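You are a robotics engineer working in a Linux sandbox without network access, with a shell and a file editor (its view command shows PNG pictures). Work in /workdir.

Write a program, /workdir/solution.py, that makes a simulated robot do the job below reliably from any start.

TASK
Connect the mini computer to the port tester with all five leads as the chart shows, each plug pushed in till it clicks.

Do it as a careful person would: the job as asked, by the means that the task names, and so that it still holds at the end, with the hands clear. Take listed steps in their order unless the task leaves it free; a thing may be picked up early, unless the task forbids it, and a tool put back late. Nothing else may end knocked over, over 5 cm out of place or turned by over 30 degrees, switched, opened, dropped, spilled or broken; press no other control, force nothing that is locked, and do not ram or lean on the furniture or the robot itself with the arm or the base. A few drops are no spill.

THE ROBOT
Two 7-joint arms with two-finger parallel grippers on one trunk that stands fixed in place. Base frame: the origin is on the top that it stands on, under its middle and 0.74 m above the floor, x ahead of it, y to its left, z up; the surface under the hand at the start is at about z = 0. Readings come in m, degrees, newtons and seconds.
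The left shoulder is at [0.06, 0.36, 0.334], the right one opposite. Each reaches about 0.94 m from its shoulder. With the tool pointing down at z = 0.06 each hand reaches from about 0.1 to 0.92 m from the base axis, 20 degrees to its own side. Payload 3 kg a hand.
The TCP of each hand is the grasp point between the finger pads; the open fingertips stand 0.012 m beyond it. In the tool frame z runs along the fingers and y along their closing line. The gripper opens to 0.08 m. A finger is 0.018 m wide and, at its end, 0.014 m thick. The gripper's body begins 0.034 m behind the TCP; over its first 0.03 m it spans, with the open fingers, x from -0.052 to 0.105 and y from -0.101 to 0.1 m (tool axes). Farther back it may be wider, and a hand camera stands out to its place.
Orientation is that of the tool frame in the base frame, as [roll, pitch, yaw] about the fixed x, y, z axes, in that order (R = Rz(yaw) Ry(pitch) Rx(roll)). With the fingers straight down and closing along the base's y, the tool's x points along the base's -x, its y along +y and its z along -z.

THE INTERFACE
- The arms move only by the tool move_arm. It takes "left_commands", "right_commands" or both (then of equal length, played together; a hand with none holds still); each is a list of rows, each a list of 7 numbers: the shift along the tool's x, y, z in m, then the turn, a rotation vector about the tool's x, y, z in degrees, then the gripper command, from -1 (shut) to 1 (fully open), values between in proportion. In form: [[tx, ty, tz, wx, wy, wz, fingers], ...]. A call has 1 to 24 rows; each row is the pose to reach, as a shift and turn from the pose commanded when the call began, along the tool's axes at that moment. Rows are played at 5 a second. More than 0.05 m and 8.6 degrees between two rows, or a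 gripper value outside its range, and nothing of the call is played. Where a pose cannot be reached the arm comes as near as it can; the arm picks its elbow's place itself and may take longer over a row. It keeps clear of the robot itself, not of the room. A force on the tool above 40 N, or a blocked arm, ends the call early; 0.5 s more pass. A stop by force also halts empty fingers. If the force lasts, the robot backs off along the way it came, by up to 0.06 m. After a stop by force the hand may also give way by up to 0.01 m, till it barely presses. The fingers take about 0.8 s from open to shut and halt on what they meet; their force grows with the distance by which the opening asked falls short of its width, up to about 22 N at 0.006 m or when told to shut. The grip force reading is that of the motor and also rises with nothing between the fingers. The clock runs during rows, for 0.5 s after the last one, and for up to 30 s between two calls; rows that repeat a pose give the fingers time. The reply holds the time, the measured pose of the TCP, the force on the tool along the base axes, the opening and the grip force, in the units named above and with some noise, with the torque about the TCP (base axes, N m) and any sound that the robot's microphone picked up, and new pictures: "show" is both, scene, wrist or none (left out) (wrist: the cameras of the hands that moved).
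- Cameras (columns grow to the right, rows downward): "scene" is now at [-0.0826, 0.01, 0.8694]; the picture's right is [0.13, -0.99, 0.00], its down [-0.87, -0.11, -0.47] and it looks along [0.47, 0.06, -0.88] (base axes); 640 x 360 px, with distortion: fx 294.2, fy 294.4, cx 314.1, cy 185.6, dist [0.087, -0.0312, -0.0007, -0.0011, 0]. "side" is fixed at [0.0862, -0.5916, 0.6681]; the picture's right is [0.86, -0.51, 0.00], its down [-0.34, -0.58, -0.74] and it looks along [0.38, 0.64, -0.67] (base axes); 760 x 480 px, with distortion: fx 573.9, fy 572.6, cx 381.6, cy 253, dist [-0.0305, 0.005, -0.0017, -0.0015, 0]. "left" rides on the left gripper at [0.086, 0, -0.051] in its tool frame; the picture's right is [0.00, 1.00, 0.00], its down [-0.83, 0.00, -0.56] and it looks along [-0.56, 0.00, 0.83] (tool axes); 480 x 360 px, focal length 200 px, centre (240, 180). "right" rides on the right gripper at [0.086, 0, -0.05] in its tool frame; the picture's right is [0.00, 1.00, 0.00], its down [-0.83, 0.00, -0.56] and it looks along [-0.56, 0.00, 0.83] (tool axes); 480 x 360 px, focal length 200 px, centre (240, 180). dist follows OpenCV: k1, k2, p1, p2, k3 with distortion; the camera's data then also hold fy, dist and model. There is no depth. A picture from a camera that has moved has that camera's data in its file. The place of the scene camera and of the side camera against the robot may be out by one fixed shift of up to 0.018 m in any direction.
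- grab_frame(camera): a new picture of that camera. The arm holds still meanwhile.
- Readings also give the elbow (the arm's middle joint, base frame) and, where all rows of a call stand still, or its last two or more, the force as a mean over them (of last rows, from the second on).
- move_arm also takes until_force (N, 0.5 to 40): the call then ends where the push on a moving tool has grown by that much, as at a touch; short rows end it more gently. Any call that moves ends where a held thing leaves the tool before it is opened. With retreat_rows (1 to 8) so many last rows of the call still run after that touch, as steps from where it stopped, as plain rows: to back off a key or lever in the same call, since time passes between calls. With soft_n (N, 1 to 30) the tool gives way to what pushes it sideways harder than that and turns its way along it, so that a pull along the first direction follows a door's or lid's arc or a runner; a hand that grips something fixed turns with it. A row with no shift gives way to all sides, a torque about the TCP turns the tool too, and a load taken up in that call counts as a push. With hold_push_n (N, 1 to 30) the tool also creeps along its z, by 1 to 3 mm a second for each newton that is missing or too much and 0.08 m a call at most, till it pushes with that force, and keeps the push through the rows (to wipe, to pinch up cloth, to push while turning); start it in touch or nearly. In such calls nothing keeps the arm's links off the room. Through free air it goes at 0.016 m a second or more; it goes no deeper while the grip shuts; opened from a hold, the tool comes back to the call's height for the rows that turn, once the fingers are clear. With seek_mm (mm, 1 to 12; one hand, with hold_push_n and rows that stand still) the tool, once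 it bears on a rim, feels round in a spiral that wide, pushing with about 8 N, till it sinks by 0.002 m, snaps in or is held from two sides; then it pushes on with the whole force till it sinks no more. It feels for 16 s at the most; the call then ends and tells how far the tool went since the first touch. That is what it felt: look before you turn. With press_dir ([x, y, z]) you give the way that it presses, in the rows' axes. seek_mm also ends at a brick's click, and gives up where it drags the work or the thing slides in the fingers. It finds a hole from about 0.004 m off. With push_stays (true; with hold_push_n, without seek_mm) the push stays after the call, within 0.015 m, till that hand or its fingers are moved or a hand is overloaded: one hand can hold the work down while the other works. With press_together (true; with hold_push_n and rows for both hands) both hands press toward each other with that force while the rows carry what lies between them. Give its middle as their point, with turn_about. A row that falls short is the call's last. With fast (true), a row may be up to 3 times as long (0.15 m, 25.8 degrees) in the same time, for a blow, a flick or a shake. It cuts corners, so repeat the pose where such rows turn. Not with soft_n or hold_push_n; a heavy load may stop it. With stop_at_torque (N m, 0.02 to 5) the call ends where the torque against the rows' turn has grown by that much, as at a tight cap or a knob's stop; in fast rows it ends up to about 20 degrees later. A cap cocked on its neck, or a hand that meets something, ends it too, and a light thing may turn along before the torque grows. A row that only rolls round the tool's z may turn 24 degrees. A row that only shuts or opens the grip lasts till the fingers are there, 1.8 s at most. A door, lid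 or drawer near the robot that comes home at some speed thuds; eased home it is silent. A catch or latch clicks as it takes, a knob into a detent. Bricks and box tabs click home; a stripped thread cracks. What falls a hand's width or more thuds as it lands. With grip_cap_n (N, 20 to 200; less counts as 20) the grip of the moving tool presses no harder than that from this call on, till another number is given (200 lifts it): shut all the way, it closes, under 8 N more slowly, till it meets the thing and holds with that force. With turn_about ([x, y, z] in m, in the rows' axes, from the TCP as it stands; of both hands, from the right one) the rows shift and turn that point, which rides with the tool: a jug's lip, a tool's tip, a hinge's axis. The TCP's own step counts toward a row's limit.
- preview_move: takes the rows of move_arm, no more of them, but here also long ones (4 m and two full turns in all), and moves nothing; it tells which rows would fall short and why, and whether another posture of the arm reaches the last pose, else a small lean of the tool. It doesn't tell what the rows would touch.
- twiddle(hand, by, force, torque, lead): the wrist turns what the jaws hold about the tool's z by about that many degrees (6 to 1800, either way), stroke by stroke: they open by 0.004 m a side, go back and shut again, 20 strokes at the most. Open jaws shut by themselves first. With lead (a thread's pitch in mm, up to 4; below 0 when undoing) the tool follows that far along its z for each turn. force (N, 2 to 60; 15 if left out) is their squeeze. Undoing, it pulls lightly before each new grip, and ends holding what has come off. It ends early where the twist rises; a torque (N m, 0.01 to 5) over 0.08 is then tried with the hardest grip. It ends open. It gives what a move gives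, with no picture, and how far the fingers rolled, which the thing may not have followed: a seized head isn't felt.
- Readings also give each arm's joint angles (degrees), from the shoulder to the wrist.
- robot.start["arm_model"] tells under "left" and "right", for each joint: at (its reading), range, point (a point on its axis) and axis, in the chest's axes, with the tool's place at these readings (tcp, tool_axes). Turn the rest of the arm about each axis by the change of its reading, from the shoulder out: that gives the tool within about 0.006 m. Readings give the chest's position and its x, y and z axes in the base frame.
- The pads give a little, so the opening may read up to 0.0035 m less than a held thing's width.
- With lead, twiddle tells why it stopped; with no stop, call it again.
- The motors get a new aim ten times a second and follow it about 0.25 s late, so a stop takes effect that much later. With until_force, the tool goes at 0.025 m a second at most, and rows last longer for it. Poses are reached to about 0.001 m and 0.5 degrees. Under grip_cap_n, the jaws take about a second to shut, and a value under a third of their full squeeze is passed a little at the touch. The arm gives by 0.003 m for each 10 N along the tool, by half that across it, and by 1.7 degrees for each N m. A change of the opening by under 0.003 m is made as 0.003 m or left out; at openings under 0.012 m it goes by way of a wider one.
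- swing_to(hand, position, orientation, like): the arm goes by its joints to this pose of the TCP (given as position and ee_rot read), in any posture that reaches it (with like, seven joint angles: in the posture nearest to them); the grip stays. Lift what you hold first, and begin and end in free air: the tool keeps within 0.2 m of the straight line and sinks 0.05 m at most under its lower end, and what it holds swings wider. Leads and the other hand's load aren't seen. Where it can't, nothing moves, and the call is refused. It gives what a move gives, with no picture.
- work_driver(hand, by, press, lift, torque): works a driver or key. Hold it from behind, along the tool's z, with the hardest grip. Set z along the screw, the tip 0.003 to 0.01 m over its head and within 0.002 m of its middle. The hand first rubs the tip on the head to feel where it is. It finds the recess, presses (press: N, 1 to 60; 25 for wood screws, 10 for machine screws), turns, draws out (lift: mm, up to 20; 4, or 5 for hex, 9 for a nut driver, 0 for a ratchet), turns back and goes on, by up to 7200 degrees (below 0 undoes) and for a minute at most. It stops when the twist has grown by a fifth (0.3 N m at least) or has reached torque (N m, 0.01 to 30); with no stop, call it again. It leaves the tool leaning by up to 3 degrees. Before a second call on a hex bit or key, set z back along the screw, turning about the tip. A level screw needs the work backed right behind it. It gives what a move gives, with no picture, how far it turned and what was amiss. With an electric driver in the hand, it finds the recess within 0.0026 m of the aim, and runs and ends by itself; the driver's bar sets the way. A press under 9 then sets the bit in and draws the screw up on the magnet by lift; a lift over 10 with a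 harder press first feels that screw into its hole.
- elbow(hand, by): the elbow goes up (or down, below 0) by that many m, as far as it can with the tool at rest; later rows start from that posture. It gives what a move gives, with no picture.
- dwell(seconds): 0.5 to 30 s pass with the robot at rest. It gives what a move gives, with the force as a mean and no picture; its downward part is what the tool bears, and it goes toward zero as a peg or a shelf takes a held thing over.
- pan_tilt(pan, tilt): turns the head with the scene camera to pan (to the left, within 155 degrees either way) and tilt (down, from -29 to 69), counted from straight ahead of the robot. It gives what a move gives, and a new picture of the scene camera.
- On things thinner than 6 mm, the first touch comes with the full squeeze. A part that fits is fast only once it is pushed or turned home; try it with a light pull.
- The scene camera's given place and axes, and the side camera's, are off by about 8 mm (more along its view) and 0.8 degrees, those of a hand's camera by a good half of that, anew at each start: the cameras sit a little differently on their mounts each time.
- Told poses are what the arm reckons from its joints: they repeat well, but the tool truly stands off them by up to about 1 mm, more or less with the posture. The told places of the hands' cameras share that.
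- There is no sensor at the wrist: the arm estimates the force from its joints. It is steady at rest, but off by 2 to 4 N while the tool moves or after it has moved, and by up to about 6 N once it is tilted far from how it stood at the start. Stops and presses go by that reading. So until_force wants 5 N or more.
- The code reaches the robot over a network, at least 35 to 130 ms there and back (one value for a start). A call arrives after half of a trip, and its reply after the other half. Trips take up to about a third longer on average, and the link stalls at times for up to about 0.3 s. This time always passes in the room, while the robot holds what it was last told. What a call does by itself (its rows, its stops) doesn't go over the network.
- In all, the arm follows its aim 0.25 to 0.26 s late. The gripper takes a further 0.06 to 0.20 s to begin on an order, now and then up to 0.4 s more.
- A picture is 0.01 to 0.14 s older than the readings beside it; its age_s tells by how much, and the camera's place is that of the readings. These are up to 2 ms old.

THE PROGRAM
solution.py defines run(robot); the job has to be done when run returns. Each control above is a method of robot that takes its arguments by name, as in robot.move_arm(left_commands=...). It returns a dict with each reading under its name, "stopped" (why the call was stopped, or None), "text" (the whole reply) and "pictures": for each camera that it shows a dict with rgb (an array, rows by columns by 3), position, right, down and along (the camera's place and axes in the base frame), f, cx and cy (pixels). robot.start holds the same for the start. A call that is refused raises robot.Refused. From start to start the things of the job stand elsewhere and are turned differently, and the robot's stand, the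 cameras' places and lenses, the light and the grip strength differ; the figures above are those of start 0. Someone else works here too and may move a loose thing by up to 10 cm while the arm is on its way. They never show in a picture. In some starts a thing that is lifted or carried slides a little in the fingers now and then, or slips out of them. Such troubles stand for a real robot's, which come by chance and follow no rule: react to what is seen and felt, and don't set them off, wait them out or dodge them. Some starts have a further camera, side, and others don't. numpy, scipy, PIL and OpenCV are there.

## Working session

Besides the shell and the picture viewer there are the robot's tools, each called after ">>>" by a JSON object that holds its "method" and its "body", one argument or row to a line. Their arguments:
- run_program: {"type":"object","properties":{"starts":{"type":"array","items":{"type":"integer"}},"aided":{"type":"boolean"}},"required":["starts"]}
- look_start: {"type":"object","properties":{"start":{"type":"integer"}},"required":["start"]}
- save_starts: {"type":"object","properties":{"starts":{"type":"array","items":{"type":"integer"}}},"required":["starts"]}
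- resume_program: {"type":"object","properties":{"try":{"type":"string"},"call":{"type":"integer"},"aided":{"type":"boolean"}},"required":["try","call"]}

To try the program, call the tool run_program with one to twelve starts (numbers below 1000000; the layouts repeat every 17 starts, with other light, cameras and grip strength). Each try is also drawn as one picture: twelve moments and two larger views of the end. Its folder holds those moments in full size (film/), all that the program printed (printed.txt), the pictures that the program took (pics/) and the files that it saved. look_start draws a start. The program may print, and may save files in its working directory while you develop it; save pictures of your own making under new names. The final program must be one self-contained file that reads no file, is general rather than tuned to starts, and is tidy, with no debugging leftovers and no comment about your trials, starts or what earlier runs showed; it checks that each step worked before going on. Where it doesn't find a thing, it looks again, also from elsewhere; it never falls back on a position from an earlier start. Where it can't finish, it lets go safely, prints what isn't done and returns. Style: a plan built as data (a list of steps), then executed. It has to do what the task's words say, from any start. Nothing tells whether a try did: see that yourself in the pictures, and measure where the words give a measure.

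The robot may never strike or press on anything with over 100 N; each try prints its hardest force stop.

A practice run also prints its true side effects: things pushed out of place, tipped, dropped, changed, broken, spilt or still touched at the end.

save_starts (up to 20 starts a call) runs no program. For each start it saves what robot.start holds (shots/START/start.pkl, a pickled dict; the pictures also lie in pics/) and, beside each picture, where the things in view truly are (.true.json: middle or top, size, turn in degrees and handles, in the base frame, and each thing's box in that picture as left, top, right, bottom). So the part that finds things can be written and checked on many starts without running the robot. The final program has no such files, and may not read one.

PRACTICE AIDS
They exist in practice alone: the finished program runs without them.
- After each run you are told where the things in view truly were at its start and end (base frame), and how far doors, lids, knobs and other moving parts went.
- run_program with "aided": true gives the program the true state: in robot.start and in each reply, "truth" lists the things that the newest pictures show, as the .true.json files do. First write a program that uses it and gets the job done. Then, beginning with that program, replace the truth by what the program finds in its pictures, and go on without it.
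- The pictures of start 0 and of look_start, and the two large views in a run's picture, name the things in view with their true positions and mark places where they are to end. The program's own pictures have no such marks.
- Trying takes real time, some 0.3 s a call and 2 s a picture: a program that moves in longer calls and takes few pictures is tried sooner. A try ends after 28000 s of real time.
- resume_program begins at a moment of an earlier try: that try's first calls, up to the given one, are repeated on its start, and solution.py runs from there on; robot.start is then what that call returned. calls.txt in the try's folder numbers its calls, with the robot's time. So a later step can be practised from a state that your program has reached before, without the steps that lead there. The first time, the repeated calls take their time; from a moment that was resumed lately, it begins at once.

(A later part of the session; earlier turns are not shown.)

```bash
cd /workdir && cat src/g_job.py
```

```text
# ---------------------------------------------------------------- doing the job

Held = namedtuple("Held", "plug grip rest width")

MOST_ROUNDS = 110
EMPTY_SCORE = 0.86
ROCKINGS = [[(0, 0, 0, 0, -0.12, 0)], [(0, 0, 0, 0, 0.17, 0)],
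            [(0, 0.001, 0, 0, 0, -0.04), (0, -0.001, 0, 0, 0, 0.04)], [(0, 0, 0, 0, -0.22, 0)]]
SEARCH_STATIONS = [(0.3, 0.0), (0.26, 0.08), (0.26, -0.08), (0.33, 0.0), (0.28, 0.04)]
CALIBRATION_STATIONS = [(-0.085, 0.03, 0.11, -35, 15), (-0.055, -0.112, 0.075, 0, 15), (-0.075, -0.17, 0.11, 35, 10)]
SURVEY_STATIONS = [(-0.045, 0.2, 0.25), (-0.045, -0.2, 0.25), (-0.1, -0.3, 0.18), (-0.1, 0.0, 0.18), (-0.1, 0.3, 0.18),
                   (0.02, 0.33, 0.2), (0.02, -0.33, 0.2)]


class Job:
    """What has been done so far, and the steps that plans are made of."""

    def __init__(self, robot):
        self.rig = Rig(robot)
        self.arm = self.rig.arms["left"]
        self.gripping, self.held = False, None
        self.plugged, self.to_push = [], []
        self.attempts = defaultdict(list)
        self.dice = np.random.default_rng(1)

    @property
    def complete(self):
        return len(self.plugged) == len(SOCKETS)

    @property
    def unclicked(self):
        """By what was heard, some plug that counts as connected is not clicked in."""
        return len(self.plugged) > self.rig.clicks - self.rig.pops

    def execute(self, steps):
        for step in steps:
            getattr(self, step.action)(**step.details)

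    def reach_for(self, arm, goal):
        self.arm = arm
        arm.travel(goal)

    # -------- looking

    def find_boxes(self, arm):
        """Find the boxes with this hand's camera and calibrate the camera on their sockets."""
        known = self.rig.arms[OTHER[arm.hand]].boxes
        middle = panel_of(known).p[1] if known else 0.04
        for x, y in SEARCH_STATIONS:
            with suppress(Setback):
                self.reach_for(arm, Pose([x, middle + y, 0.17], tool_down()))
                return self.calibrate_camera(arm)
        raise Setback("the boxes and their sockets were not found")

    @staticmethod
    def calibrate_camera(arm):
        view = arm.look()
        boxes, score = search_boxes(view)
        sightings = [(view, find_holes(view, boxes, 0.006))]
        if score < 0.6 or len(sightings[0][1]) < 4:
            raise Setback("the boxes are not in sight")
        boxes, mount, misfit = calibrate(sightings, boxes, arm.mount)
        panel = panel_of(boxes)
        for x, y, z, heading, lean in CALIBRATION_STATIONS:
            arm.move(panel @ Pose([x, y * arm.side, z], tool_down(heading * arm.side, lean)), rest=3)
            view = arm.look()
            sightings.append((view, find_holes(view.remounted(mount), boxes, 0.009)))
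            boxes, mount, misfit = calibrate(sightings, boxes, mount)
        if misfit > 0.4 or sum(len(holes) for _, holes in sightings) < 15:
            raise Setback("the sockets were not seen well enough")
        arm.boxes, arm.mount = boxes, mount

    def survey(self):
        """Views from above and the scene in them; while no plug is clearly seen, more are taken, next time by the other hand."""
        arm, views = self.arm, []
        face, nearer_side = panel_of(arm.boxes).p[0], np.copysign(1, arm.pose.p[1])
        for x, y, z in SURVEY_STATIONS:
            station = Pose([face + x, y * nearer_side, z], tool_down(0, -25))
            if arm.reach(station.p, station.R) > 0 and Room(arm.boxes, ()).clearance(station.p, station.R) > 0.01:
                with suppress(Setback):
                    self.reach_for(arm, station)
                    views.append(arm.look())
                if len(views) >= 2:
                    scene = Scene(views, arm.boxes, self.plugged)
                    if any(plug.sure for plug in scene.plugs):
                        return views, scene
        self.arm = self.rig.arms[OTHER[arm.hand]]
        return views, Scene(views, arm.boxes, self.plugged)

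    def look_closely(self, arm, plug, views):
        """The scene with a close view of a plug added, and that plug in it if it shows."""
        for heading, lean in ((plug.pose.heading, LEAN), (-90 * arm.side, 0), (0, -10)):
            hover = Pose(raised(plug.place - 0.005 * towards(heading), TRAVEL_HEIGHT), tool_down(heading, lean))
            if arm.reach(hover.p, hover.R) > 0 and Room(arm.boxes, ()).clearance(hover.p, hover.R) > 0.005:
                self.reach_for(arm, hover)
                views = views + [arm.look()]
                break
        scene = Scene(views, arm.boxes, self.plugged)
        seen = [other for other in scene.plugs
                if other.colour == plug.colour and abs(other.place - plug.place) < (0.025 if plug.sure else 0.08)]
        return scene, seen[0] if seen else None

    def inspect(self):
        """Look at each box: whether it has been pulled out of place, and whether a plug's socket shows empty."""
        arm = self.arm
        for box in BOXES:
            self.reach_for(arm, arm.boxes[box] @ Pose([-0.035, 0.0, 0.158], tool_down(0, LEAN)))
            view = arm.look()
            lid = arm.lids.setdefault(box, lid_picture(view, arm.boxes[box], box))
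            motion = box_motion(view, arm.boxes[box], box, lid)
            if motion:
                print(f"The {box} has moved.")
                for each in self.rig.arms.values():
                    each.boxes[box] @= motion
            for colour, port in CHART.items():
                if (colour, box) in self.plugged and find_hole(view, arm.boxes[box], (box, port), 0.003)[0] > EMPTY_SCORE:
                    self.count_as_loose(colour, box)

    def count_as_loose(self, colour, box):
        print(f"The {colour} plug has come out of the {box}.")
        self.plugged.remove((colour, box))

    # -------- steps on the mat

    def lower(self, arm, pose, opening):
        """Bring the hand straight down to a pose, gently over the last part."""
        arm.rise()
        arm.opening = opening
        self.reach_for(arm, Pose([*pose.p[:2], TRAVEL_HEIGHT], pose.R))
        arm.go(pose.shifted(0.045 * UP), rest=1)
        if not arm.move(pose.shifted(0.014 * UP), step=0.005, rest=1, until_force=8):
            arm.move(pose, step=0.0015, until_force=6)
        if arm.pose.p[2] > pose.p[2] + 0.002 or arm.off(pose) > 0.003:
            raise Setback("the fingers came down on something")

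    def touch_mat(self):
        """Feel for the mat, so that no cable can slip under the fingertips."""
        self.arm.move(self.arm.pose.shifted(-0.005 * UP), step=0.0006, rest=0, until_force=6)
        self.arm.go(self.arm.pose.shifted(0.0007 * UP), rest=1)

    def shut_fingers(self):
        self.gripping = True
        self.arm.grip(0.0)

    def pinch(self):
        self.shut_fingers()
        if self.arm.width < 0.001:
            raise Setback("the fingers missed the cable")
        self.arm.go(self.arm.pose.shifted(0.01 * UP), rest=0)

    def drag(self, shift):
        """Move along the mat and a little back, as a taut cable would cling to the fingers."""
        arm = self.arm
        resisted = arm.move(arm.pose.shifted(raised(shift, 0.0)), step=0.008, rest=0, until_force=7)
        arm.move(arm.pose.shifted(raised(shift / abs(shift), 0.0) * (-0.03 if resisted else -0.005)), step=0.005, rest=0, until_force=15)
        if resisted:
            raise Setback("the lead resists")

    def let_go(self, spare=0.007):
        """Open the fingers a little and lift the hand; if a cable comes up with it, give way to it and open wider."""
        arm = self.arm
        if self.gripping:
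            arm.grip(max(arm.width + spare, 0.014))
        self.gripping, self.held, low = False, None, arm.pose
        for opening in (0.03, 0.05, 0.07) * (low.p[2] < 0.09):
            calm = arm.force
            arm.move(Pose([*arm.pose.p[:2], 0.1], low.R), step=0.008, rest=0, until_force=6)
            pull = arm.force - calm
            if arm.pose.p[2] > 0.095 and np.linalg.norm(pull) < 5:
                break
            arm.move(Pose([*(arm.pose.p + 0.03 * pull / np.linalg.norm(pull))[:2], low.p[2] + 0.012], low.R), step=0.005, until_force=15)
            arm.grip(opening)
        arm.rise()

    # -------- steps with a plug in the hand

    def take_hold(self, plug, rest):
        arm, kind = self.arm, plug.kind
        self.shut_fingers()
        lying, on_edge = (-0.002 < arm.width - size < 0.001 for size in (kind.width, kind.height))
        if not lying and not on_edge:
            raise Setback("the fingers do not hold the plug")
        (along, _, height), tool = plug.pose.local(arm.pose.p), arm.pose
        askew = wrap(2 * (np.degrees(np.angle(flat(tool.R[:, 1]) / plug.way)) - 90)) / 2
        axes = plug.pose.R.T @ turn("z", -askew) @ tool.R
        self.held = Held(plug, Pose([along, 0.0, height], axes), rest, arm.width)
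        if not lying:
            self.put_down(topple=True)
            raise Setback("the plug stood on its edge")

    def holds_plug(self):
        return self.held is not None and self.arm.width > self.held.width - 0.002

    def check_held(self):
        if not self.holds_plug():
            raise Setback("the plug slipped out of the fingers")

    def before_socket(self, box, distance, height=0.0):
        """The tool pose that holds the plug's tip this far in front of its socket; nose up, as the push tips it down."""
        plug, grip = self.held.plug, self.held.grip
        tip = socket_frame(self.arm.boxes, plug.colour, box) @ Pose([-distance, 0.0, height], turn("y", -2))
        return tip @ Pose([-plug.kind.body / 2 - plug.kind.nose, 0.0, 0.0], np.eye(3)) @ grip

    def bring_to_socket(self, box):
        arm, above = self.arm, self.before_socket(box, 0.03, 0.032)
        lifted = Pose([*arm.pose.p[:2], above.p[2]], arm.pose.R)
        clear = Pose([min(lifted.p[0], above.p[0]), *lifted.p[1:]], lifted.R)
        arm.go(lifted, clear, above, step=0.02, rest=0, until_force=10)
        self.check_held()
        arm.go(self.before_socket(box, 0.012, 0.024), self.before_socket(box, 0.012), step=0.005, rest=1, until_force=8)

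    def push_home(self, box):
        """Touch the socket, feel for its hole and push, rocking the plug if it sticks, till it clicks."""
        arm, colour, clicks = self.arm, self.held.plug.colour, self.rig.clicks
        socket = socket_frame(arm.boxes, colour, box)
        for search, height in ((4, 0.0), (6, -0.0015), (9, 0.0015)):
            arm.move(self.before_socket(box, -0.005, height), step=0.0015, rest=0, until_force=6)
            self.check_held()
            touch = arm.pose
            if self.rig.clicks == clicks:
                arm.press(socket, seek_mm=search)
            for motions in ROCKINGS:
                if self.rig.clicks == clicks and (socket.local(arm.pose.p) - socket.local(touch.p))[0] > 0.0025:
                    arm.press(socket, motions)
            if self.rig.clicks > clicks:
                self.to_push = list(self.plugged)
                self.plugged.append((colour, box))
                arm.learn_offset((socket.local(arm.pose.p) - socket.local(self.before_socket(box, 0.0).p))[1])
                return
            if arm.move(self.before_socket(box, 0.01), step=0.002, until_force=28):
                self.plugged.append((colour, box))
                self.to_push, self.held = list(self.plugged), None
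                raise Setback("the plug is stuck half way in")
        raise Setback("the plug did not click in")

    def push_again(self, colour, box):
        """Grip a connected plug and push it, since a tug on its lead may have drawn it back without a sound."""
        arm, socket = self.arm, socket_frame(self.arm.boxes, colour, box)
        self.shut_fingers()
        if arm.width < KINDS[colour].height - 0.002:
            return self.count_as_loose(colour, box)
        before = arm.pose
        arm.press(socket)
        for motions in ROCKINGS[:2]:
            if self.unclicked:
                arm.press(socket, motions)
        if (socket.local(arm.pose.p) - socket.local(before.p))[0] > 0.0045:
            self.to_push.append((colour, box))

    def put_down(self, topple=False):
        """Lay the plug that is in the hand on its resting place, and tip it over if it stands on its edge."""
        arm, goal = self.arm, self.held.rest @ self.held.grip
        beside_boxes = panel_of(arm.boxes).local(arm.pose.p)[0] > -0.01
        lifted, above = (Pose([*pose.p[:2], 0.1 if beside_boxes else 0.07], pose.R) for pose in (arm.pose, goal))
        arm.move(lifted, above, goal.shifted(0.02 * UP), step=0.02, rest=0, until_force=10)
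        self.check_held()
        arm.move(Pose([*arm.pose.p[:2], goal.p[2] - 0.0005], arm.pose.R), step=0.003, rest=1, until_force=6)
        if topple:
            arm.grip(arm.width + 0.016)
            beside = Pose([*arm.pose.p[:2], on_mat(0j, arm.pose.R)[2] + 0.6 * self.held.plug.kind.width], arm.pose.R)
            arm.move(beside, beside.shifted(0.024 * beside.R[:, 1]), step=0.004, until_force=6)
        self.let_go()

    # -------- the whole job

    def steps_for_loose_plug(self):
        """Look at the mat and plan what to do about the plug that lies best."""
        views, scene = self.survey()
        plugs = scene.plugs or [hidden_plug(scene, self.plugged, self.dice)]
        planner = min((Planner(self, scene, plug, box_for(plug, scene, self.plugged)) for plug in plugs), key=Planner.urgency)
        plug, attempts = planner.plug, planner.attempts
        fruitless_before = bool(attempts) and attempts[-1] is NO_OPTION
        attempts.append(NO_OPTION)
        scene, seen = self.look_closely(planner.arm, plug, views)
        if not seen and not fruitless_before:
            raise Setback(f"the {plug.colour} plug is not where it was thought to be")
        option = Planner(self, scene, seen or Plug(plug.colour, plug.pose), planner.box).plan()
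        if option.cost > 0.5:
            raise Setback(f"there is no way to get at the {plug.colour} plug")
        attempts[-1] = option
        return option.steps

    def steps_for_connected_plug(self):
        """Plan to push a connected plug once more, the newest first and with the hand that is at work."""
        colour, box = min(reversed(self.to_push), key=lambda key: BOXES[key[1]]["hand"] != self.arm.hand)
        self.to_push.remove((colour, box))
        arm, kind = self.rig.arms[BOXES[box]["hand"]], KINDS[colour]
        grip = Pose(*grasp_pose(kind, -kind.body / 2 - 0.004 + 0j, 1 + 0j)).shifted(-kind.height / 2 * UP)
        return [Step("lower", dict(arm=arm, pose=socket_frame(arm.boxes, colour, box) @ grip, opening=kind.width + 0.007)),
                Step("push_again", dict(colour=colour, box=box)), Step("let_go")]

    def connect_all(self):
        """Connect one plug after another, push each once more, and look at the boxes after trouble and at the end."""
        for _ in range(MOST_ROUNDS):
            self.to_push = [key for key in self.to_push if key in self.plugged]
            if self.complete and not self.to_push:
                return
            pops, smooth = self.rig.pops, False
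            try:
                pushing = self.to_push and (self.complete or self.unclicked)
                self.execute(self.steps_for_connected_plug() if pushing else self.steps_for_loose_plug())
                smooth = True
            except Setback as setback:
                print(f"Trying again, as {setback}.")
                self.free_the_hand()
            if self.rig.pops > pops:
                self.to_push = list(self.plugged)
            if not smooth or self.rig.pops > pops or self.complete and not self.to_push:
                with suppress(Setback):
                    self.inspect()

    def free_the_hand(self):
        with suppress(Setback):
            if self.holds_plug():
                self.put_down()
        with suppress(Setback):
            self.let_go()

    def finish(self):
        self.free_the_hand()
        for arm in self.rig.arms.values():
            with suppress(Setback):
                arm.park()


def run(robot):
    job = Job(robot)
    plan = [Step("find_boxes", dict(arm=job.rig.arms["left"])), Step("inspect"),
            Step("find_boxes", dict(arm=job.rig.arms["right"])), Step("inspect"),
            Step("connect_all")]
    try:
        job.execute(plan)
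    except Setback as setback:
        print(f"Stopped, as {setback}.")
    job.finish()
    missing = [f"{colour} lead to {name}" for colour in CHART for name in BOXES if (colour, name) not in job.plugged]
    missing += ["a plug that is in its socket but has not clicked"] * job.unclicked
    print("Not connected: " + ", ".join(missing) if missing else "All five leads are connected.")
```

```bash
cd /workdir && cat src/a_head.py src/b_panel.py
```

```text
"""Connect the mini computer to the port tester with the five leads.

Each hand camera is first calibrated on the ten sockets.  The mat is then surveyed from
above, a short plan (a list of steps) is made for the plug that lies best, and the plan is
executed with a check after every step.  This repeats until all ten plugs have clicked in.
"""
from collections import defaultdict, namedtuple
from contextlib import suppress
from dataclasses import dataclass
from itertools import product

import cv2
import numpy as np
from scipy.optimize import least_squares
from scipy.spatial.transform import Rotation

# ---------------------------------------------------------------- the things of the job

HANDS = ("left", "right")
SIDE = {"left": 1, "right": -1}
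OTHER = {"left": "right", "right": "left"}

CHART = {"black": "POWER", "blue": "NETWORK", "white": "SCREEN", "red": "USB", "green": "SOUND"}
HOLE_SIZE = {"POWER": (0.0066, None), "NETWORK": (0.0132, 0.0094), "SCREEN": (0.0152, 0.0059),
             "USB": (0.0135, 0.0059), "SOUND": (0.0046, None)}

Kind = namedtuple("Kind", "width height body nose")
KINDS = {"black": Kind(0.011, 0.011, 0.030, 0.010), "blue": Kind(0.015, 0.013, 0.026, 0.013),
         "white": Kind(0.020, 0.011, 0.030, 0.009), "red": Kind(0.016, 0.009, 0.028, 0.009),
         "green": Kind(0.010, 0.010, 0.028, 0.014)}

# A box's frame: origin on the mat under the middle of its front, x into the box, y to the left.
BOXES = {"computer": dict(y=0.112, height=0.056, hand="right",
                          ports=("POWER", "NETWORK", "SCREEN", "USB", "SOUND")),
         "tester": dict(y=-0.112, height=0.078, hand="left",
                        ports=("SCREEN", "POWER", "SOUND", "NETWORK", "USB"))}
BOX_WIDTH, BOX_DEPTH = 0.2, 0.11
SOCKET_PITCH, SOCKET_HEIGHT = 0.036, 0.030
SOCKETS = {(name, port): np.array([0.0, (2 - i) * SOCKET_PITCH, SOCKET_HEIGHT])
           for name, box in BOXES.items() for i, port in enumerate(box["ports"])}

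UP = np.array([0.0, 0.0, 1.0])


class Setback(Exception):
    """A step did not work; the hand lets go and the work is planned anew."""


# ---------------------------------------------------------------- geometry

def turn(axis, degrees):
    """The matrix of a turn about the x, y or z axis, or a stack of them for an array of angles."""
    return Rotation.from_rotvec(np.multiply.outer(degrees, np.eye(3)["xyz".index(axis)]), degrees=True).as_matrix()


def angle_between(a, b):
    return np.degrees(Rotation.from_matrix(a.T @ b).magnitude())


def wrap(degrees):
    return (degrees + 180.0) % 360.0 - 180.0


def flat(points):
    """Places on the mat are complex numbers x + iy."""
    return points[..., 0] + 1j * points[..., 1]


def raised(places, z):
    return np.stack(np.broadcast_arrays(np.real(places), np.imag(places), z), -1)


def towards(heading):
    return np.exp(1j * np.radians(heading))


def tool_down(heading=0.0, lean=0.0):
    """Tool axes with the fingers down and the camera facing `heading`; `lean` tips the fingers that way."""
    return turn("z", heading) @ turn("y", -lean) @ np.diag([-1.0, 1.0, -1.0])


@dataclass
class Pose:
    p: np.ndarray
    R: np.ndarray

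    def __post_init__(self):
        self.p = np.array(self.p, float)

    def __matmul__(self, other):
        return Pose(self.p + self.R @ other.p, self.R @ other.R)

    def inverse(self):
        return Pose(-self.R.T @ self.p, self.R.T)

    def apply(self, points):
        return np.asarray(points) @ self.R.T + self.p

    def local(self, points):
        return (np.asarray(points) - self.p) @ self.R

    def shifted(self, by):
        return Pose(self.p + by, self.R)

    def nudged(self, x):
        """This pose moved by a small shift x[:3] and turn x[3:6] in its own axes."""
        return self @ Pose(x[:3], Rotation.from_rotvec(x[3:6]).as_matrix())

    @property
    def heading(self):
        return np.degrees(np.arctan2(self.R[1, 0], self.R[0, 0]))


@dataclass
class View:
    """A picture of a hand camera with the camera's pose (x right, y down, z along the view)."""
    rgb: np.ndarray
    pose: Pose
    f: float
    centre: np.ndarray

    @classmethod
    def of(cls, picture):
        u, _, vt = np.linalg.svd(np.stack([picture["right"], picture["down"], picture["along"]], 1))
        return cls(np.asarray(picture["rgb"], np.float32), Pose(picture["position"], u @ vt),
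                   picture["f"], np.array([picture["cx"], picture["cy"]]) - 0.5)

    def remounted(self, mount):
        return View(self.rgb, self.pose.nudged(mount), self.f, self.centre)

    def project(self, points):
        q = self.pose.local(points)
        return self.f * q[..., :2] / np.maximum(q[..., 2:], 1e-4) + self.centre

    def on_level(self, pixels, z):
        """Where the rays through these pixels meet the height z."""
        q = (np.asarray(pixels, float) - self.centre) / self.f
        rays = np.concatenate([q, np.ones_like(q[..., :1])], -1) @ self.pose.R.T
        return self.pose.p + rays * ((z - self.pose.p[2]) / np.minimum(rays[..., 2:], -1e-4))

    def inside(self, pixels, border=2):
        h, w = self.rgb.shape[:2]
        u, v = pixels[..., 0], pixels[..., 1]
        return (u > border) & (u < w - 1 - border) & (v > border) & (v < h - 1 - border)


def sample(image, pixels):
    """The image's values at a two-dimensional array of pixel positions."""
    return cv2.remap(image, np.clip(pixels, -9, 9999).astype(np.float32), None, cv2.INTER_LINEAR,
                     borderMode=cv2.BORDER_REPLICATE)


def face_grid(ys, zs):
    y, z = np.meshgrid(ys, zs)
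    return np.stack([np.zeros_like(y), y, z], -1)


def level_grid(xs, ys, z=0.0):
    x, y = np.meshgrid(xs, ys, indexing="ij")
    return np.stack([x, y, np.full(x.shape, z)], -1)


def corners(low, high):
    return np.array(list(product(*zip(low, high))))

# ---------------------------------------------------------------- finding the boxes and their sockets

def panel_of(boxes):
    """The frame midway between the two boxes' frames."""
    return Pose(np.mean([box.p for box in boxes.values()], 0), boxes["computer"].R)


def socket_frame(boxes, colour, name):
    return boxes[name] @ Pose(SOCKETS[name, CHART[colour]], np.eye(3))


def hole_shape(port, y, z):
    width, height = HOLE_SIZE[port]
    if height is None:
        return np.hypot(y, z) < width / 2
    return (abs(y) < width / 2) & (abs(z) < height / 2)


def face_pattern(points):
    """The brightness to expect on the front faces: dark case, beige case, pale strips, black holes."""
    y, z = points[..., 1], points[..., 2]
    pattern = np.full(y.shape, 0.3, np.float32)
    for name, box in BOXES.items():
        pattern[abs(y - box["y"]) < BOX_WIDTH / 2] = 0.1 if name == "computer" else 0.65
        pattern[(abs(y - box["y"]) < 0.09) & (abs(z - SOCKET_HEIGHT) < 0.0095)] = 0.8
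    for (name, port), place in SOCKETS.items():
        pattern[hole_shape(port, y - BOXES[name]["y"] - place[1], z - place[2])] = 0.1
    return pattern


def search_boxes(view):
    """The boxes' frames that best explain a view of both their fronts, and how well (up to 1)."""
    cell = 0.002
    half = BOXES["computer"]["y"] + BOX_WIDTH / 2
    fine = face_pattern(face_grid(np.arange(-half, half, cell / 4), np.arange(0.004, 0.048, cell / 4)))
    pattern = cv2.resize(cv2.GaussianBlur(fine, (0, 0), 3), None, fx=0.25, fy=0.25, interpolation=cv2.INTER_AREA)
    grey = np.sqrt(view.rgb.mean(2))
    ys, zs = np.arange(-0.5, 0.5, cell), np.arange(-0.01, 0.062, cell)
    grid = face_grid(ys, zs)

    def match(x, heading):
        frame = Pose([x, view.pose.p[1], 0.0], turn("z", heading))
        face = sample(grey, view.project(frame.apply(grid)))
        _, score, _, (col, row) = cv2.minMaxLoc(cv2.matchTemplate(face, pattern, cv2.TM_CCOEFF_NORMED))
        offset = [0.0, ys[col] + half - 0.375 * cell, zs[row] - 0.004 - 0.375 * cell]
        return score, x, heading, Pose(frame.apply(offset), frame.R)

    first = lambda found: found[0]
    start = view.pose.p[0]
    _, x, heading, _ = max((match(x, a) for x in np.arange(start + 0.08, start + 0.42, 0.008)
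                            for a in range(-20, 21, 2)), key=first)
    score, _, _, frame = max((match(x + dx, heading + da) for dx in np.arange(-0.008, 0.0081, 0.002)
                              for da in np.arange(-1.5, 1.6, 0.5)), key=first)
    return {name: Pose(frame.apply([0.0, box["y"], 0.0]), frame.R) for name, box in BOXES.items()}, score


def find_hole(view, box, socket, reach):
    """How much (up to 1) a socket looks empty within `reach` of where it should be, and its middle's pixel."""
    cell = 0.0003
    place = SOCKETS[socket]
    ys, zs = np.arange(-44, 45) * cell, np.arange(-26, 27) * cell
    pad = int(reach / cell)
    grid = face_grid(np.arange(-44 - pad, 45 + pad) * cell, np.arange(-26 - pad, 27 + pad) * cell)
    pixels = view.project(box.apply(place + grid))
    if not view.inside(pixels[pad:-pad, pad:-pad]).all():
        return 0.0, None
    pixel_size = view.pose.local(box.apply(place))[2] / view.f
    shape = hole_shape(socket[1], *np.meshgrid(ys, zs)).astype(np.float32)
    pattern = -cv2.GaussianBlur(shape, (0, 0), 0.9 * pixel_size / cell)
    scores = cv2.matchTemplate(sample(view.rgb, pixels).mean(2), pattern, cv2.TM_CCOEFF_NORMED)
    _, score, _, (col, row) = cv2.minMaxLoc(scores)
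    if not (0 < col < 2 * pad and 0 < row < 2 * pad):
        return 0.0, None
    peak = lambda a, b, c: 0.5 * (a - c) / min(a - 2 * b + c, -1e-9)
    dy = (col - pad + peak(*scores[row, col - 1:col + 2])) * cell
    dz = (row - pad + peak(*scores[row - 1:row + 2, col])) * cell
    return score, view.project(box.apply(place + [0.0, dy, dz]))


def find_holes(view, boxes, reach):
    found = {socket: find_hole(view, boxes[socket[0]], socket, reach) for socket in SOCKETS}
    return {socket: pixel for socket, (score, pixel) in found.items() if score > 0.8}


def calibrate(sightings, boxes, mount):
    """Fit the camera's place on its mount and the boxes' frames to (view, holes) pairs from one hand."""
    def frames(x):
        return {name: Pose([x[i], x[i + 1], x[6]], turn("z", np.degrees(x[i + 2]))) for name, i in zip(BOXES, (7, 10))}

    def misfit(x):
        now = frames(x)
        errors = [(view.remounted(x[:6]).project([now[s[0]].apply(SOCKETS[s]) for s in holes])
                   - list(holes.values())).ravel() for view, holes in sightings if holes]
        apart = now["computer"].local(now["tester"].p)[:2] - [0.0, BOXES["tester"]["y"] - BOXES["computer"]["y"]]
        slack = np.r_[x[:7] / [0.005, 0.005, 0.009, 0.01, 0.01, 0.01, 0.001], apart / 0.002, (x[9] - x[12]) / 0.01]
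        return np.concatenate(errors + [0.3 * slack])

    guess = np.concatenate([mount, [0.0]] + [np.r_[box.p[:2], np.radians(box.heading)] for box in boxes.values()])
    fit = least_squares(misfit, guess, loss="soft_l1", f_scale=0.4, x_scale=0.001)
    return frames(fit.x), fit.x[:6], np.median(abs(fit.fun))


def lid_picture(view, box, name, margin=0):
    """The fine detail on the front part of a box's lid as seen from straight above, at a millimetre a pixel."""
    grid = level_grid(np.arange(-3 - margin, 50 + margin), np.arange(-103 - margin, 104 + margin), 1000 * BOXES[name]["height"])
    grey = np.log(sample(view.rgb, view.project(box.apply(grid / 1000))).mean(2) + 8)
    return cv2.GaussianBlur(grey, (0, 0), 1) - cv2.GaussianBlur(grey, (0, 0), 4)


def box_motion(view, box, name, lid):
    """How a box has moved in its own frame, judged by an earlier picture of its lid; None if it has not."""
    margin, found = 45, []
    for twist in np.arange(-20, 20.1, 0.5):
        turned = Pose(np.zeros(3), turn("z", twist))
        _, score, _, (col, row) = cv2.minMaxLoc(cv2.matchTemplate(lid_picture(view, box @ turned, name, margin), lid, cv2.TM_CCOEFF_NORMED))
        found.append((score, Pose(turned.apply([row - margin, col - margin, 0]) / 1000, turned.R)))
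    score, motion = max(found, key=lambda match: match[0])
    return motion if score > 0.55 and (np.linalg.norm(motion.p) > 0.0018 or abs(motion.heading) > 1.2) else None
```

```bash
cd /workdir && cat src/c_leads.py src/d_room.py
```

```text
# ---------------------------------------------------------------- finding the leads

FINGER_ROW = 228
MAT_NEAR, MAT_HALF_WIDTH = 0.09, 0.58
CELL, CABLE_THICKNESS = 0.001, 0.004
ARM_FEET = [([-0.1, side * 0.36 - 0.09, 0.0], [0.135, side * 0.36 + 0.09, 0.14]) for side in (1, -1)]
DOUBTFUL_SCORE, SURE_SCORE = 0.4, 0.75


def disc(radius):
    return (np.hypot(*np.mgrid[-radius:radius + 1, -radius:radius + 1]) < radius + 0.5).astype(np.uint8)


def tints(view):
    """For each lead's colour, how much (0 to 1) each pixel has of it, judged against the mat around it."""
    rgb = view.rgb + 4
    smooth = np.log(cv2.GaussianBlur(rgb, (0, 0), 1.0))
    hue = smooth[..., ::2] - smooth[..., 1:2]
    greenish = hue[(hue.max(-1) < -0.03) & (hue.min(-1) > -0.4)]
    hue -= np.median(greenish, 0) if len(greenish) else 0.0
    bare = cv2.erode((np.linalg.norm(hue, axis=-1) < 0.08).astype(np.float32), np.ones((3, 3)))
    weighted = np.dstack([rgb * bare[..., None], bare])
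    spread = cv2.GaussianBlur(weighted, (0, 0), 7) + 0.01 * cv2.blur(weighted, (101, 101)) + 1e-9
    r, g, b = np.moveaxis(cv2.GaussianBlur(rgb, (0, 0), 0.6) * spread[..., 3:] / spread[..., :3], -1, 0)
    share = {"red": (r - 1.25 * np.maximum(g, b) + 0.2) / 1.1, "blue": (b - 1.15 * np.maximum(r, g) + 0.1) / 0.65,
             "green": (g - np.maximum(r, b) - 0.03) / 0.36, "white": (np.minimum(np.minimum(r, g), b) - 1.15) / 0.7}
    share = {colour: np.clip(value, 0, 1) for colour, value in share.items()}
    other = np.clip(3 * np.max(list(share.values()), 0), 0, 1)
    fringe = cv2.dilate(other, disc(2)) * np.clip((np.maximum(np.maximum(r, g), b) - 0.62) / 0.15, 0, 1)
    greyness = np.clip(hue @ np.float32([4.6, 2.9]), 0, 1)
    groove = cv2.morphologyEx(np.minimum(g, 1.1), cv2.MORPH_BLACKHAT, np.ones((7, 7)))
    darkness = (np.clip((1.3 - g) / 0.3, 0, 1) * np.clip(1.5 * greyness - 0.2, 0, 1)
                + np.clip((groove - 0.08) / 0.16, 0, 1) * np.clip((1 - g) / 0.17, 0, 1) * (0.4 + greyness))
    share["black"] = np.clip(darkness, 0, 1) * (1 - np.maximum(other, fringe))
    return {colour: value.astype(np.float32) for colour, value in share.items()}


@dataclass(eq=False)
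class Plug:
    """A loose plug; its frame lies in the middle of its body, with x towards the nose."""
    colour: str
    pose: Pose
    score: float = 0.0

    @property
    def kind(self):
        return KINDS[self.colour]

    @property
    def sure(self):
        return self.score > SURE_SCORE

    @property
    def place(self):
        return flat(self.pose.p)

    @property
    def way(self):
        return towards(self.pose.heading)

    @property
    def points(self):
        """Places that cover its body and nose."""
        kind = self.kind
        body = level_grid(np.linspace(-0.5, 0.5, 9) * kind.body, np.linspace(-0.5, 0.5, 5) * kind.width)
        nose = level_grid(kind.body / 2 + np.linspace(0.3, 1, 3) * kind.nose, np.linspace(-0.3, 0.3, 3) * kind.width)
        return self.place + self.way * np.r_[flat(body).ravel(), flat(nose).ravel()]


def plug_pattern(kind):
    """Places around a plug and the weight with which its colour there speaks for the plug."""
    half, side, span = kind.body / 2, kind.width / 2, np.linspace
    parts = [(span(0.002 - half, half - 0.002, 9), [0.0015 - side, side - 0.0015], 0.85),
             (span(0.002 - half, half - 0.002, 9), [-side / 3, side / 3], 0.2),
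             (span(-half, half, 7), [-side - 0.005, side + 0.005], -0.8),
             (span(half + kind.nose, half + kind.nose + 0.015, 5) + 0.004, span(-0.003, 0.003, 3), -0.6),
             (span(half + 0.004, half + kind.nose, 3), [-side, 0.0, side], -0.2),
             (span(-half - 0.022, -half - 0.004, 6), [-0.001, 0.001], 0.3),
             (span(-half - 0.014, -half - 0.006, 3), [-0.008, 0.008], -0.25)]
    places = [flat(level_grid(xs, ys)).ravel() for xs, ys, _ in parts]
    return np.concatenate(places), np.concatenate([np.full(len(p), part[2] / len(p)) for p, part in zip(places, parts)])


def body_corners(kind):
    half = np.array([kind.body, kind.width, kind.height]) / 2
    return corners(-half, half)


def nose_corners(kind):
    return corners([kind.body / 2, -0.4 * kind.width, -0.4 * kind.height],
                   [kind.body / 2 + kind.nose, 0.4 * kind.width, 0.4 * kind.height])


def outline_contrast(view, tint, points):
    """How much more of a colour lies just inside than just outside the outline of these points."""
    hull = cv2.convexHull(view.project(points).astype(np.float32))[:, 0]
    edges = np.roll(hull, -1, 0) - hull
    lengths = np.linalg.norm(edges, axis=1) + 1e-6
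    outward = np.stack([edges[:, 1], -edges[:, 0]], 1) / lengths[:, None]
    rim = hull[:, None] + edges[:, None] * np.linspace(0.08, 0.92, 9)[:, None]
    across = np.array([-2.6, -1.6, -0.6, 0.6, 1.6, 2.6])
    pixels = rim[:, :, None] + outward[:, None, None] * across[:, None]
    contrast = sample(tint, pixels.reshape(len(hull), -1, 2)).reshape(pixels.shape[:3]) @ -np.sign(across) / 3
    return contrast.mean(1) @ lengths / lengths.sum()


def fit_plug(view, tint, plug, leeway):
    """The pose near a plug's whose outline fits best; `leeway` is the likely error in each shift and turn.

    The shaded sides of a white plug hardly look white, so its top alone may give the outline."""
    body, fits = body_corners(plug.kind), []
    for shape in [body] + [body[body[:, 2] > 0]] * (plug.colour == "white"):
        def merit(x):
            return outline_contrast(view, tint, plug.pose.nudged(x * leeway).apply(shape)) - 0.01 * x @ x

        x = np.zeros(6)
        for size in (0.8, 0.8, 0.4, 0.4, 0.2, 0.2, 0.1, 0.05):
            for axis in np.eye(6)[np.flatnonzero(leeway)]:
                x = max((x + k * size * axis for k in (0, -1, 1, -2, 2)), key=merit)
        fits.append((merit(x), plug.pose.nudged(x * leeway)))
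    return max(fits, key=lambda fit: fit[0])[1]


class Scene:
    """The loose plugs and, for each lead, places on its cable, as seen in some views."""

    def __init__(self, views, boxes, plugged):
        middle = panel_of(boxes).p
        self.origin = np.array([MAT_NEAR, middle[1] - MAT_HALF_WIDTH])
        grid = level_grid(*map(np.arange, self.origin, middle[:2] + [BOX_DEPTH, MAT_HALF_WIDTH], [CELL] * 2), CABLE_THICKNESS)
        maps = {colour: np.zeros(grid.shape[:2], np.float32) for colour in KINDS}
        nearest = np.full(grid.shape[:2], np.inf)
        source, tinted = np.zeros(grid.shape[:2], int), [tints(view) for view in views]
        for index, view in enumerate(views):
            pixels, offset = view.project(grid), grid - view.pose.p
            coarseness = np.linalg.norm(offset, axis=-1) ** 3 / offset[..., 2] ** 2
            better = (sample(self.open_mat(view, boxes, plugged), pixels) > 0.5) & (coarseness < nearest)
            better &= view.inside(pixels) & (coarseness < 1.5)
            nearest[better], source[better] = coarseness[better], index
            for colour, tint in tinted[index].items():
                maps[colour][better] = sample(tint, pixels)[better]
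        self.plugs = [plug for colour in KINDS for plug in
                      self.find_plugs(maps, colour)[:2 - sum(done == colour for done, _ in plugged)]]
        for plug in self.plugs:
            index = source[tuple(np.clip(self.cells(plug.pose.p), 0, np.array(source.shape) - 1))]
            plug.pose = fit_plug(views[index], tinted[index][plug.colour], plug, [0.003, 0.002, 0, 0, 0, 0.06])
            self.erase(maps, plug, views[index])
        self.cables = {colour: self.cable(flat(grid), tint) for colour, tint in maps.items()}

    def cells(self, points):
        return np.round((points[..., :2] - self.origin) / CELL).astype(np.int32)

    @staticmethod
    def open_mat(view, boxes, plugged):
        """The pixels that show neither the robot, nor the boxes, nor a plug in its socket."""
        mask = np.ones(view.rgb.shape[:2], np.float32)
        mask[FINGER_ROW:] = 0
        blocks = [(boxes[name], [-0.002, -0.103, 0], [0.3, 0.103, box["height"] + 0.002]) for name, box in BOXES.items()]
        blocks += [(box, [0.008, -0.13, 0], [0.3, 0.13, 0.01]) for box in boxes.values()]
        blocks += [(box, [0.13, -0.22, 0], [0.3, 0.22, 0.3]) for box in boxes.values()]
        blocks += [(Pose(np.zeros(3), np.eye(3)), low, high) for low, high in ARM_FEET]
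        blocks += [(boxes[name], SOCKETS[name, CHART[colour]] - [0.034, 0.012, 0.008],
                    SOCKETS[name, CHART[colour]] + [0, 0.012, 0.008]) for colour, name in plugged]
        for frame, low, high in blocks:
            points = frame.apply(list(product(*np.linspace(low, high, 8).T)))
            points = points[view.pose.local(points)[:, 2] > 0.01]
            if len(points):
                cv2.fillConvexPoly(mask, cv2.convexHull(view.project(points).round().astype(np.int32)), 0)
        return mask

    def find_plugs(self, maps, colour):
        """The places that look like a plug of this colour, the likeliest first; a black one's nose often shines."""
        kind, found = KINDS[colour], []
        pattern, weights = plug_pattern(kind)
        thick, soft = (cv2.GaussianBlur(maps[colour], (0, 0), blur) for blur in (4, 1))
        shine = cv2.GaussianBlur(maps["white"], (0, 0), 1.5) * (colour == "black")
        while thick.max() > 0.38 and len(found) < 30:
            row, col = np.unravel_index(thick.argmax(), thick.shape)
            cv2.circle(thick, (int(col), int(row)), 12, 0, -1)
            best = np.r_[self.origin + np.array([row, col]) * CELL, 0.0]
            for shift, angles in ((0.004, np.arange(0, 360, 15)), (0.0016, [-8, -4, 0, 4, 8]), (0.0005, [-2, -1, 0, 1, 2])):
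                steps = np.arange(-2, 3) * shift
                tries = best + np.array(list(product(steps, steps, angles)))
                spots = flat(tries)[:, None] + towards(tries[:, 2:]) * np.r_[pattern, kind.body / 2 + kind.nose / 2]
                cells = (np.dstack([spots.imag, spots.real]) - self.origin[::-1]) / CELL
                scores = sample(soft, cells[:, :-1]) @ weights + 0.15 * sample(shine, cells[:, -1:])[:, 0]
                best = tries[scores.argmax()]
            found.append(Plug(colour, Pose([*best[:2], kind.height / 2], turn("z", best[2])), scores.max()))
        plugs = []
        for plug in sorted(found, key=lambda plug: -plug.score):
            if plug.score > DOUBTFUL_SCORE and all(abs(plug.place - other.place) > 0.03 for other in plugs):
                plugs.append(plug)
        return plugs

    def erase(self, maps, plug, view):
        """Take a plug out of the maps; its shaded sides can look black, and its metal nose white too."""
        body, nose = body_corners(plug.kind), nose_corners(plug.kind)
        for colour, shape, rim in ((plug.colour, np.r_[body, nose], 4), ("black", np.r_[body, nose], 3), ("white", nose, 4)):
            hidden = self.cells(view.on_level(view.project(plug.pose.apply(shape)), CABLE_THICKNESS))
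            outline = cv2.convexHull(np.ascontiguousarray(hidden[:, ::-1]))
            cv2.fillConvexPoly(maps[colour], outline, 0)
            cv2.polylines(maps[colour], [outline], True, 0, 2 * rim)

    @staticmethod
    def cable(places, tint):
        """The places that have a colour, without specks and thin shadows."""
        solid = cv2.morphologyEx((tint > 0.3).astype(np.uint8), cv2.MORPH_OPEN, np.ones((3, 3)))
        _, patch, sizes, _ = cv2.connectedComponentsWithStats(solid)
        return places[::2, ::2][((tint > 0.5) & (solid > 0) & (sizes[patch, cv2.CC_STAT_AREA] > 40))[::2, ::2]]


# ---------------------------------------------------------------- where a hand can go

LEAN = 12.0
GRASP_SETBACK = 0.02
FINGER_WIDTH, FINGER_THICKNESS, FINGERTIP = 0.018, 0.014, 0.012
LEAST_GAP, MOST_GAP = 0.003, 0.008
TRAVEL_HEIGHT, MAT_GAP = 0.115, 0.001

HAND_OUTLINE = np.concatenate([part.reshape(-1, 3) for part in (
    level_grid([-0.009, 0.0, 0.009], [-0.014, 0.0, 0.014], FINGERTIP),
    level_grid([-0.01, 0.01], [-0.02, 0.02], -0.012),
    level_grid([-0.02, 0.02], np.linspace(-0.101, 0.101, 15), -0.034),
    level_grid([-0.032, 0.032], np.linspace(-0.101, 0.101, 9), -0.06),
    level_grid([-0.052], [-0.03, 0.0, 0.03], -0.046),
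    level_grid([0.05, 0.08, 0.105], [-0.022, 0.022], -0.036))])


def on_mat(places, axes):
    """The TCP positions that put the fingertips just above the mat, with their middle at these places."""
    height = MAT_GAP + FINGERTIP * abs(axes[..., 2, 2]) + FINGER_WIDTH / 2 * abs(axes[..., 2, 0])
    return raised(places - FINGERTIP * flat(axes[..., 2]), height)


def grasp_pose(kind, places, ways):
    """The TCP positions and tool axes for gripping plugs that lie at these places and point these ways."""
    axes = tool_down(np.degrees(np.angle(ways)), LEAN)
    tips = places + ways * (kind.body / 2 - GRASP_SETBACK + FINGERTIP * np.sin(np.radians(LEAN)))
    return on_mat(tips, axes), axes


class Room:
    """The fixed things that a hand has to keep clear of, as upright blocks."""

    def __init__(self, boxes, plugged):
        panel, base = panel_of(boxes), Pose(np.zeros(3), np.eye(3))
        self.blocks = [(boxes["computer"], [0.0, -0.13], [0.4, 0.101], BOXES["computer"]["height"]),
                       (boxes["tester"], [0.0, -0.101], [0.4, 0.101], BOXES["tester"]["height"]),
                       (panel, [0.008, -0.235], [0.4, 0.235], 0.02),
                       (panel, [0.14, -0.33], [0.5, 0.33], 0.35),
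                       (panel, [-1.0, MAT_HALF_WIDTH], [1.0, 1.0], 1.0)]
        self.blocks += [(base, np.add(low[:2], -0.005), np.add(high[:2], [0.033, 0.005]), 0.4) for low, high in ARM_FEET]
        for colour, name in plugged:
            y, half = SOCKETS[name, CHART[colour]][1], KINDS[colour].width / 2 + 0.002
            self.blocks.append((boxes[name], [-0.065, y - half], [0.1, y + half], SOCKET_HEIGHT + 0.007))

    def clearance(self, positions, axes):
        """For each tool pose, the level distance between the hand and the nearest block (below 0: inside)."""
        points = positions[..., None, :] + HAND_OUTLINE @ np.swapaxes(axes, -1, -2)
        least = np.full(points.shape[:-1], 0.1)
        for frame, low, high, top in self.blocks:
            local = (flat(points) - flat(frame.p)) / towards(frame.heading)
            dx = np.maximum(low[0] - local.real, local.real - high[0])
            dy = np.maximum(low[1] - local.imag, local.imag - high[1])
            distance = np.where((dx > 0) & (dy > 0), np.hypot(dx, dy), np.maximum(dx, dy))
            least = np.where(points[..., 2] < top + 0.005, np.minimum(least, distance), least)
        return least.min(-1)
```

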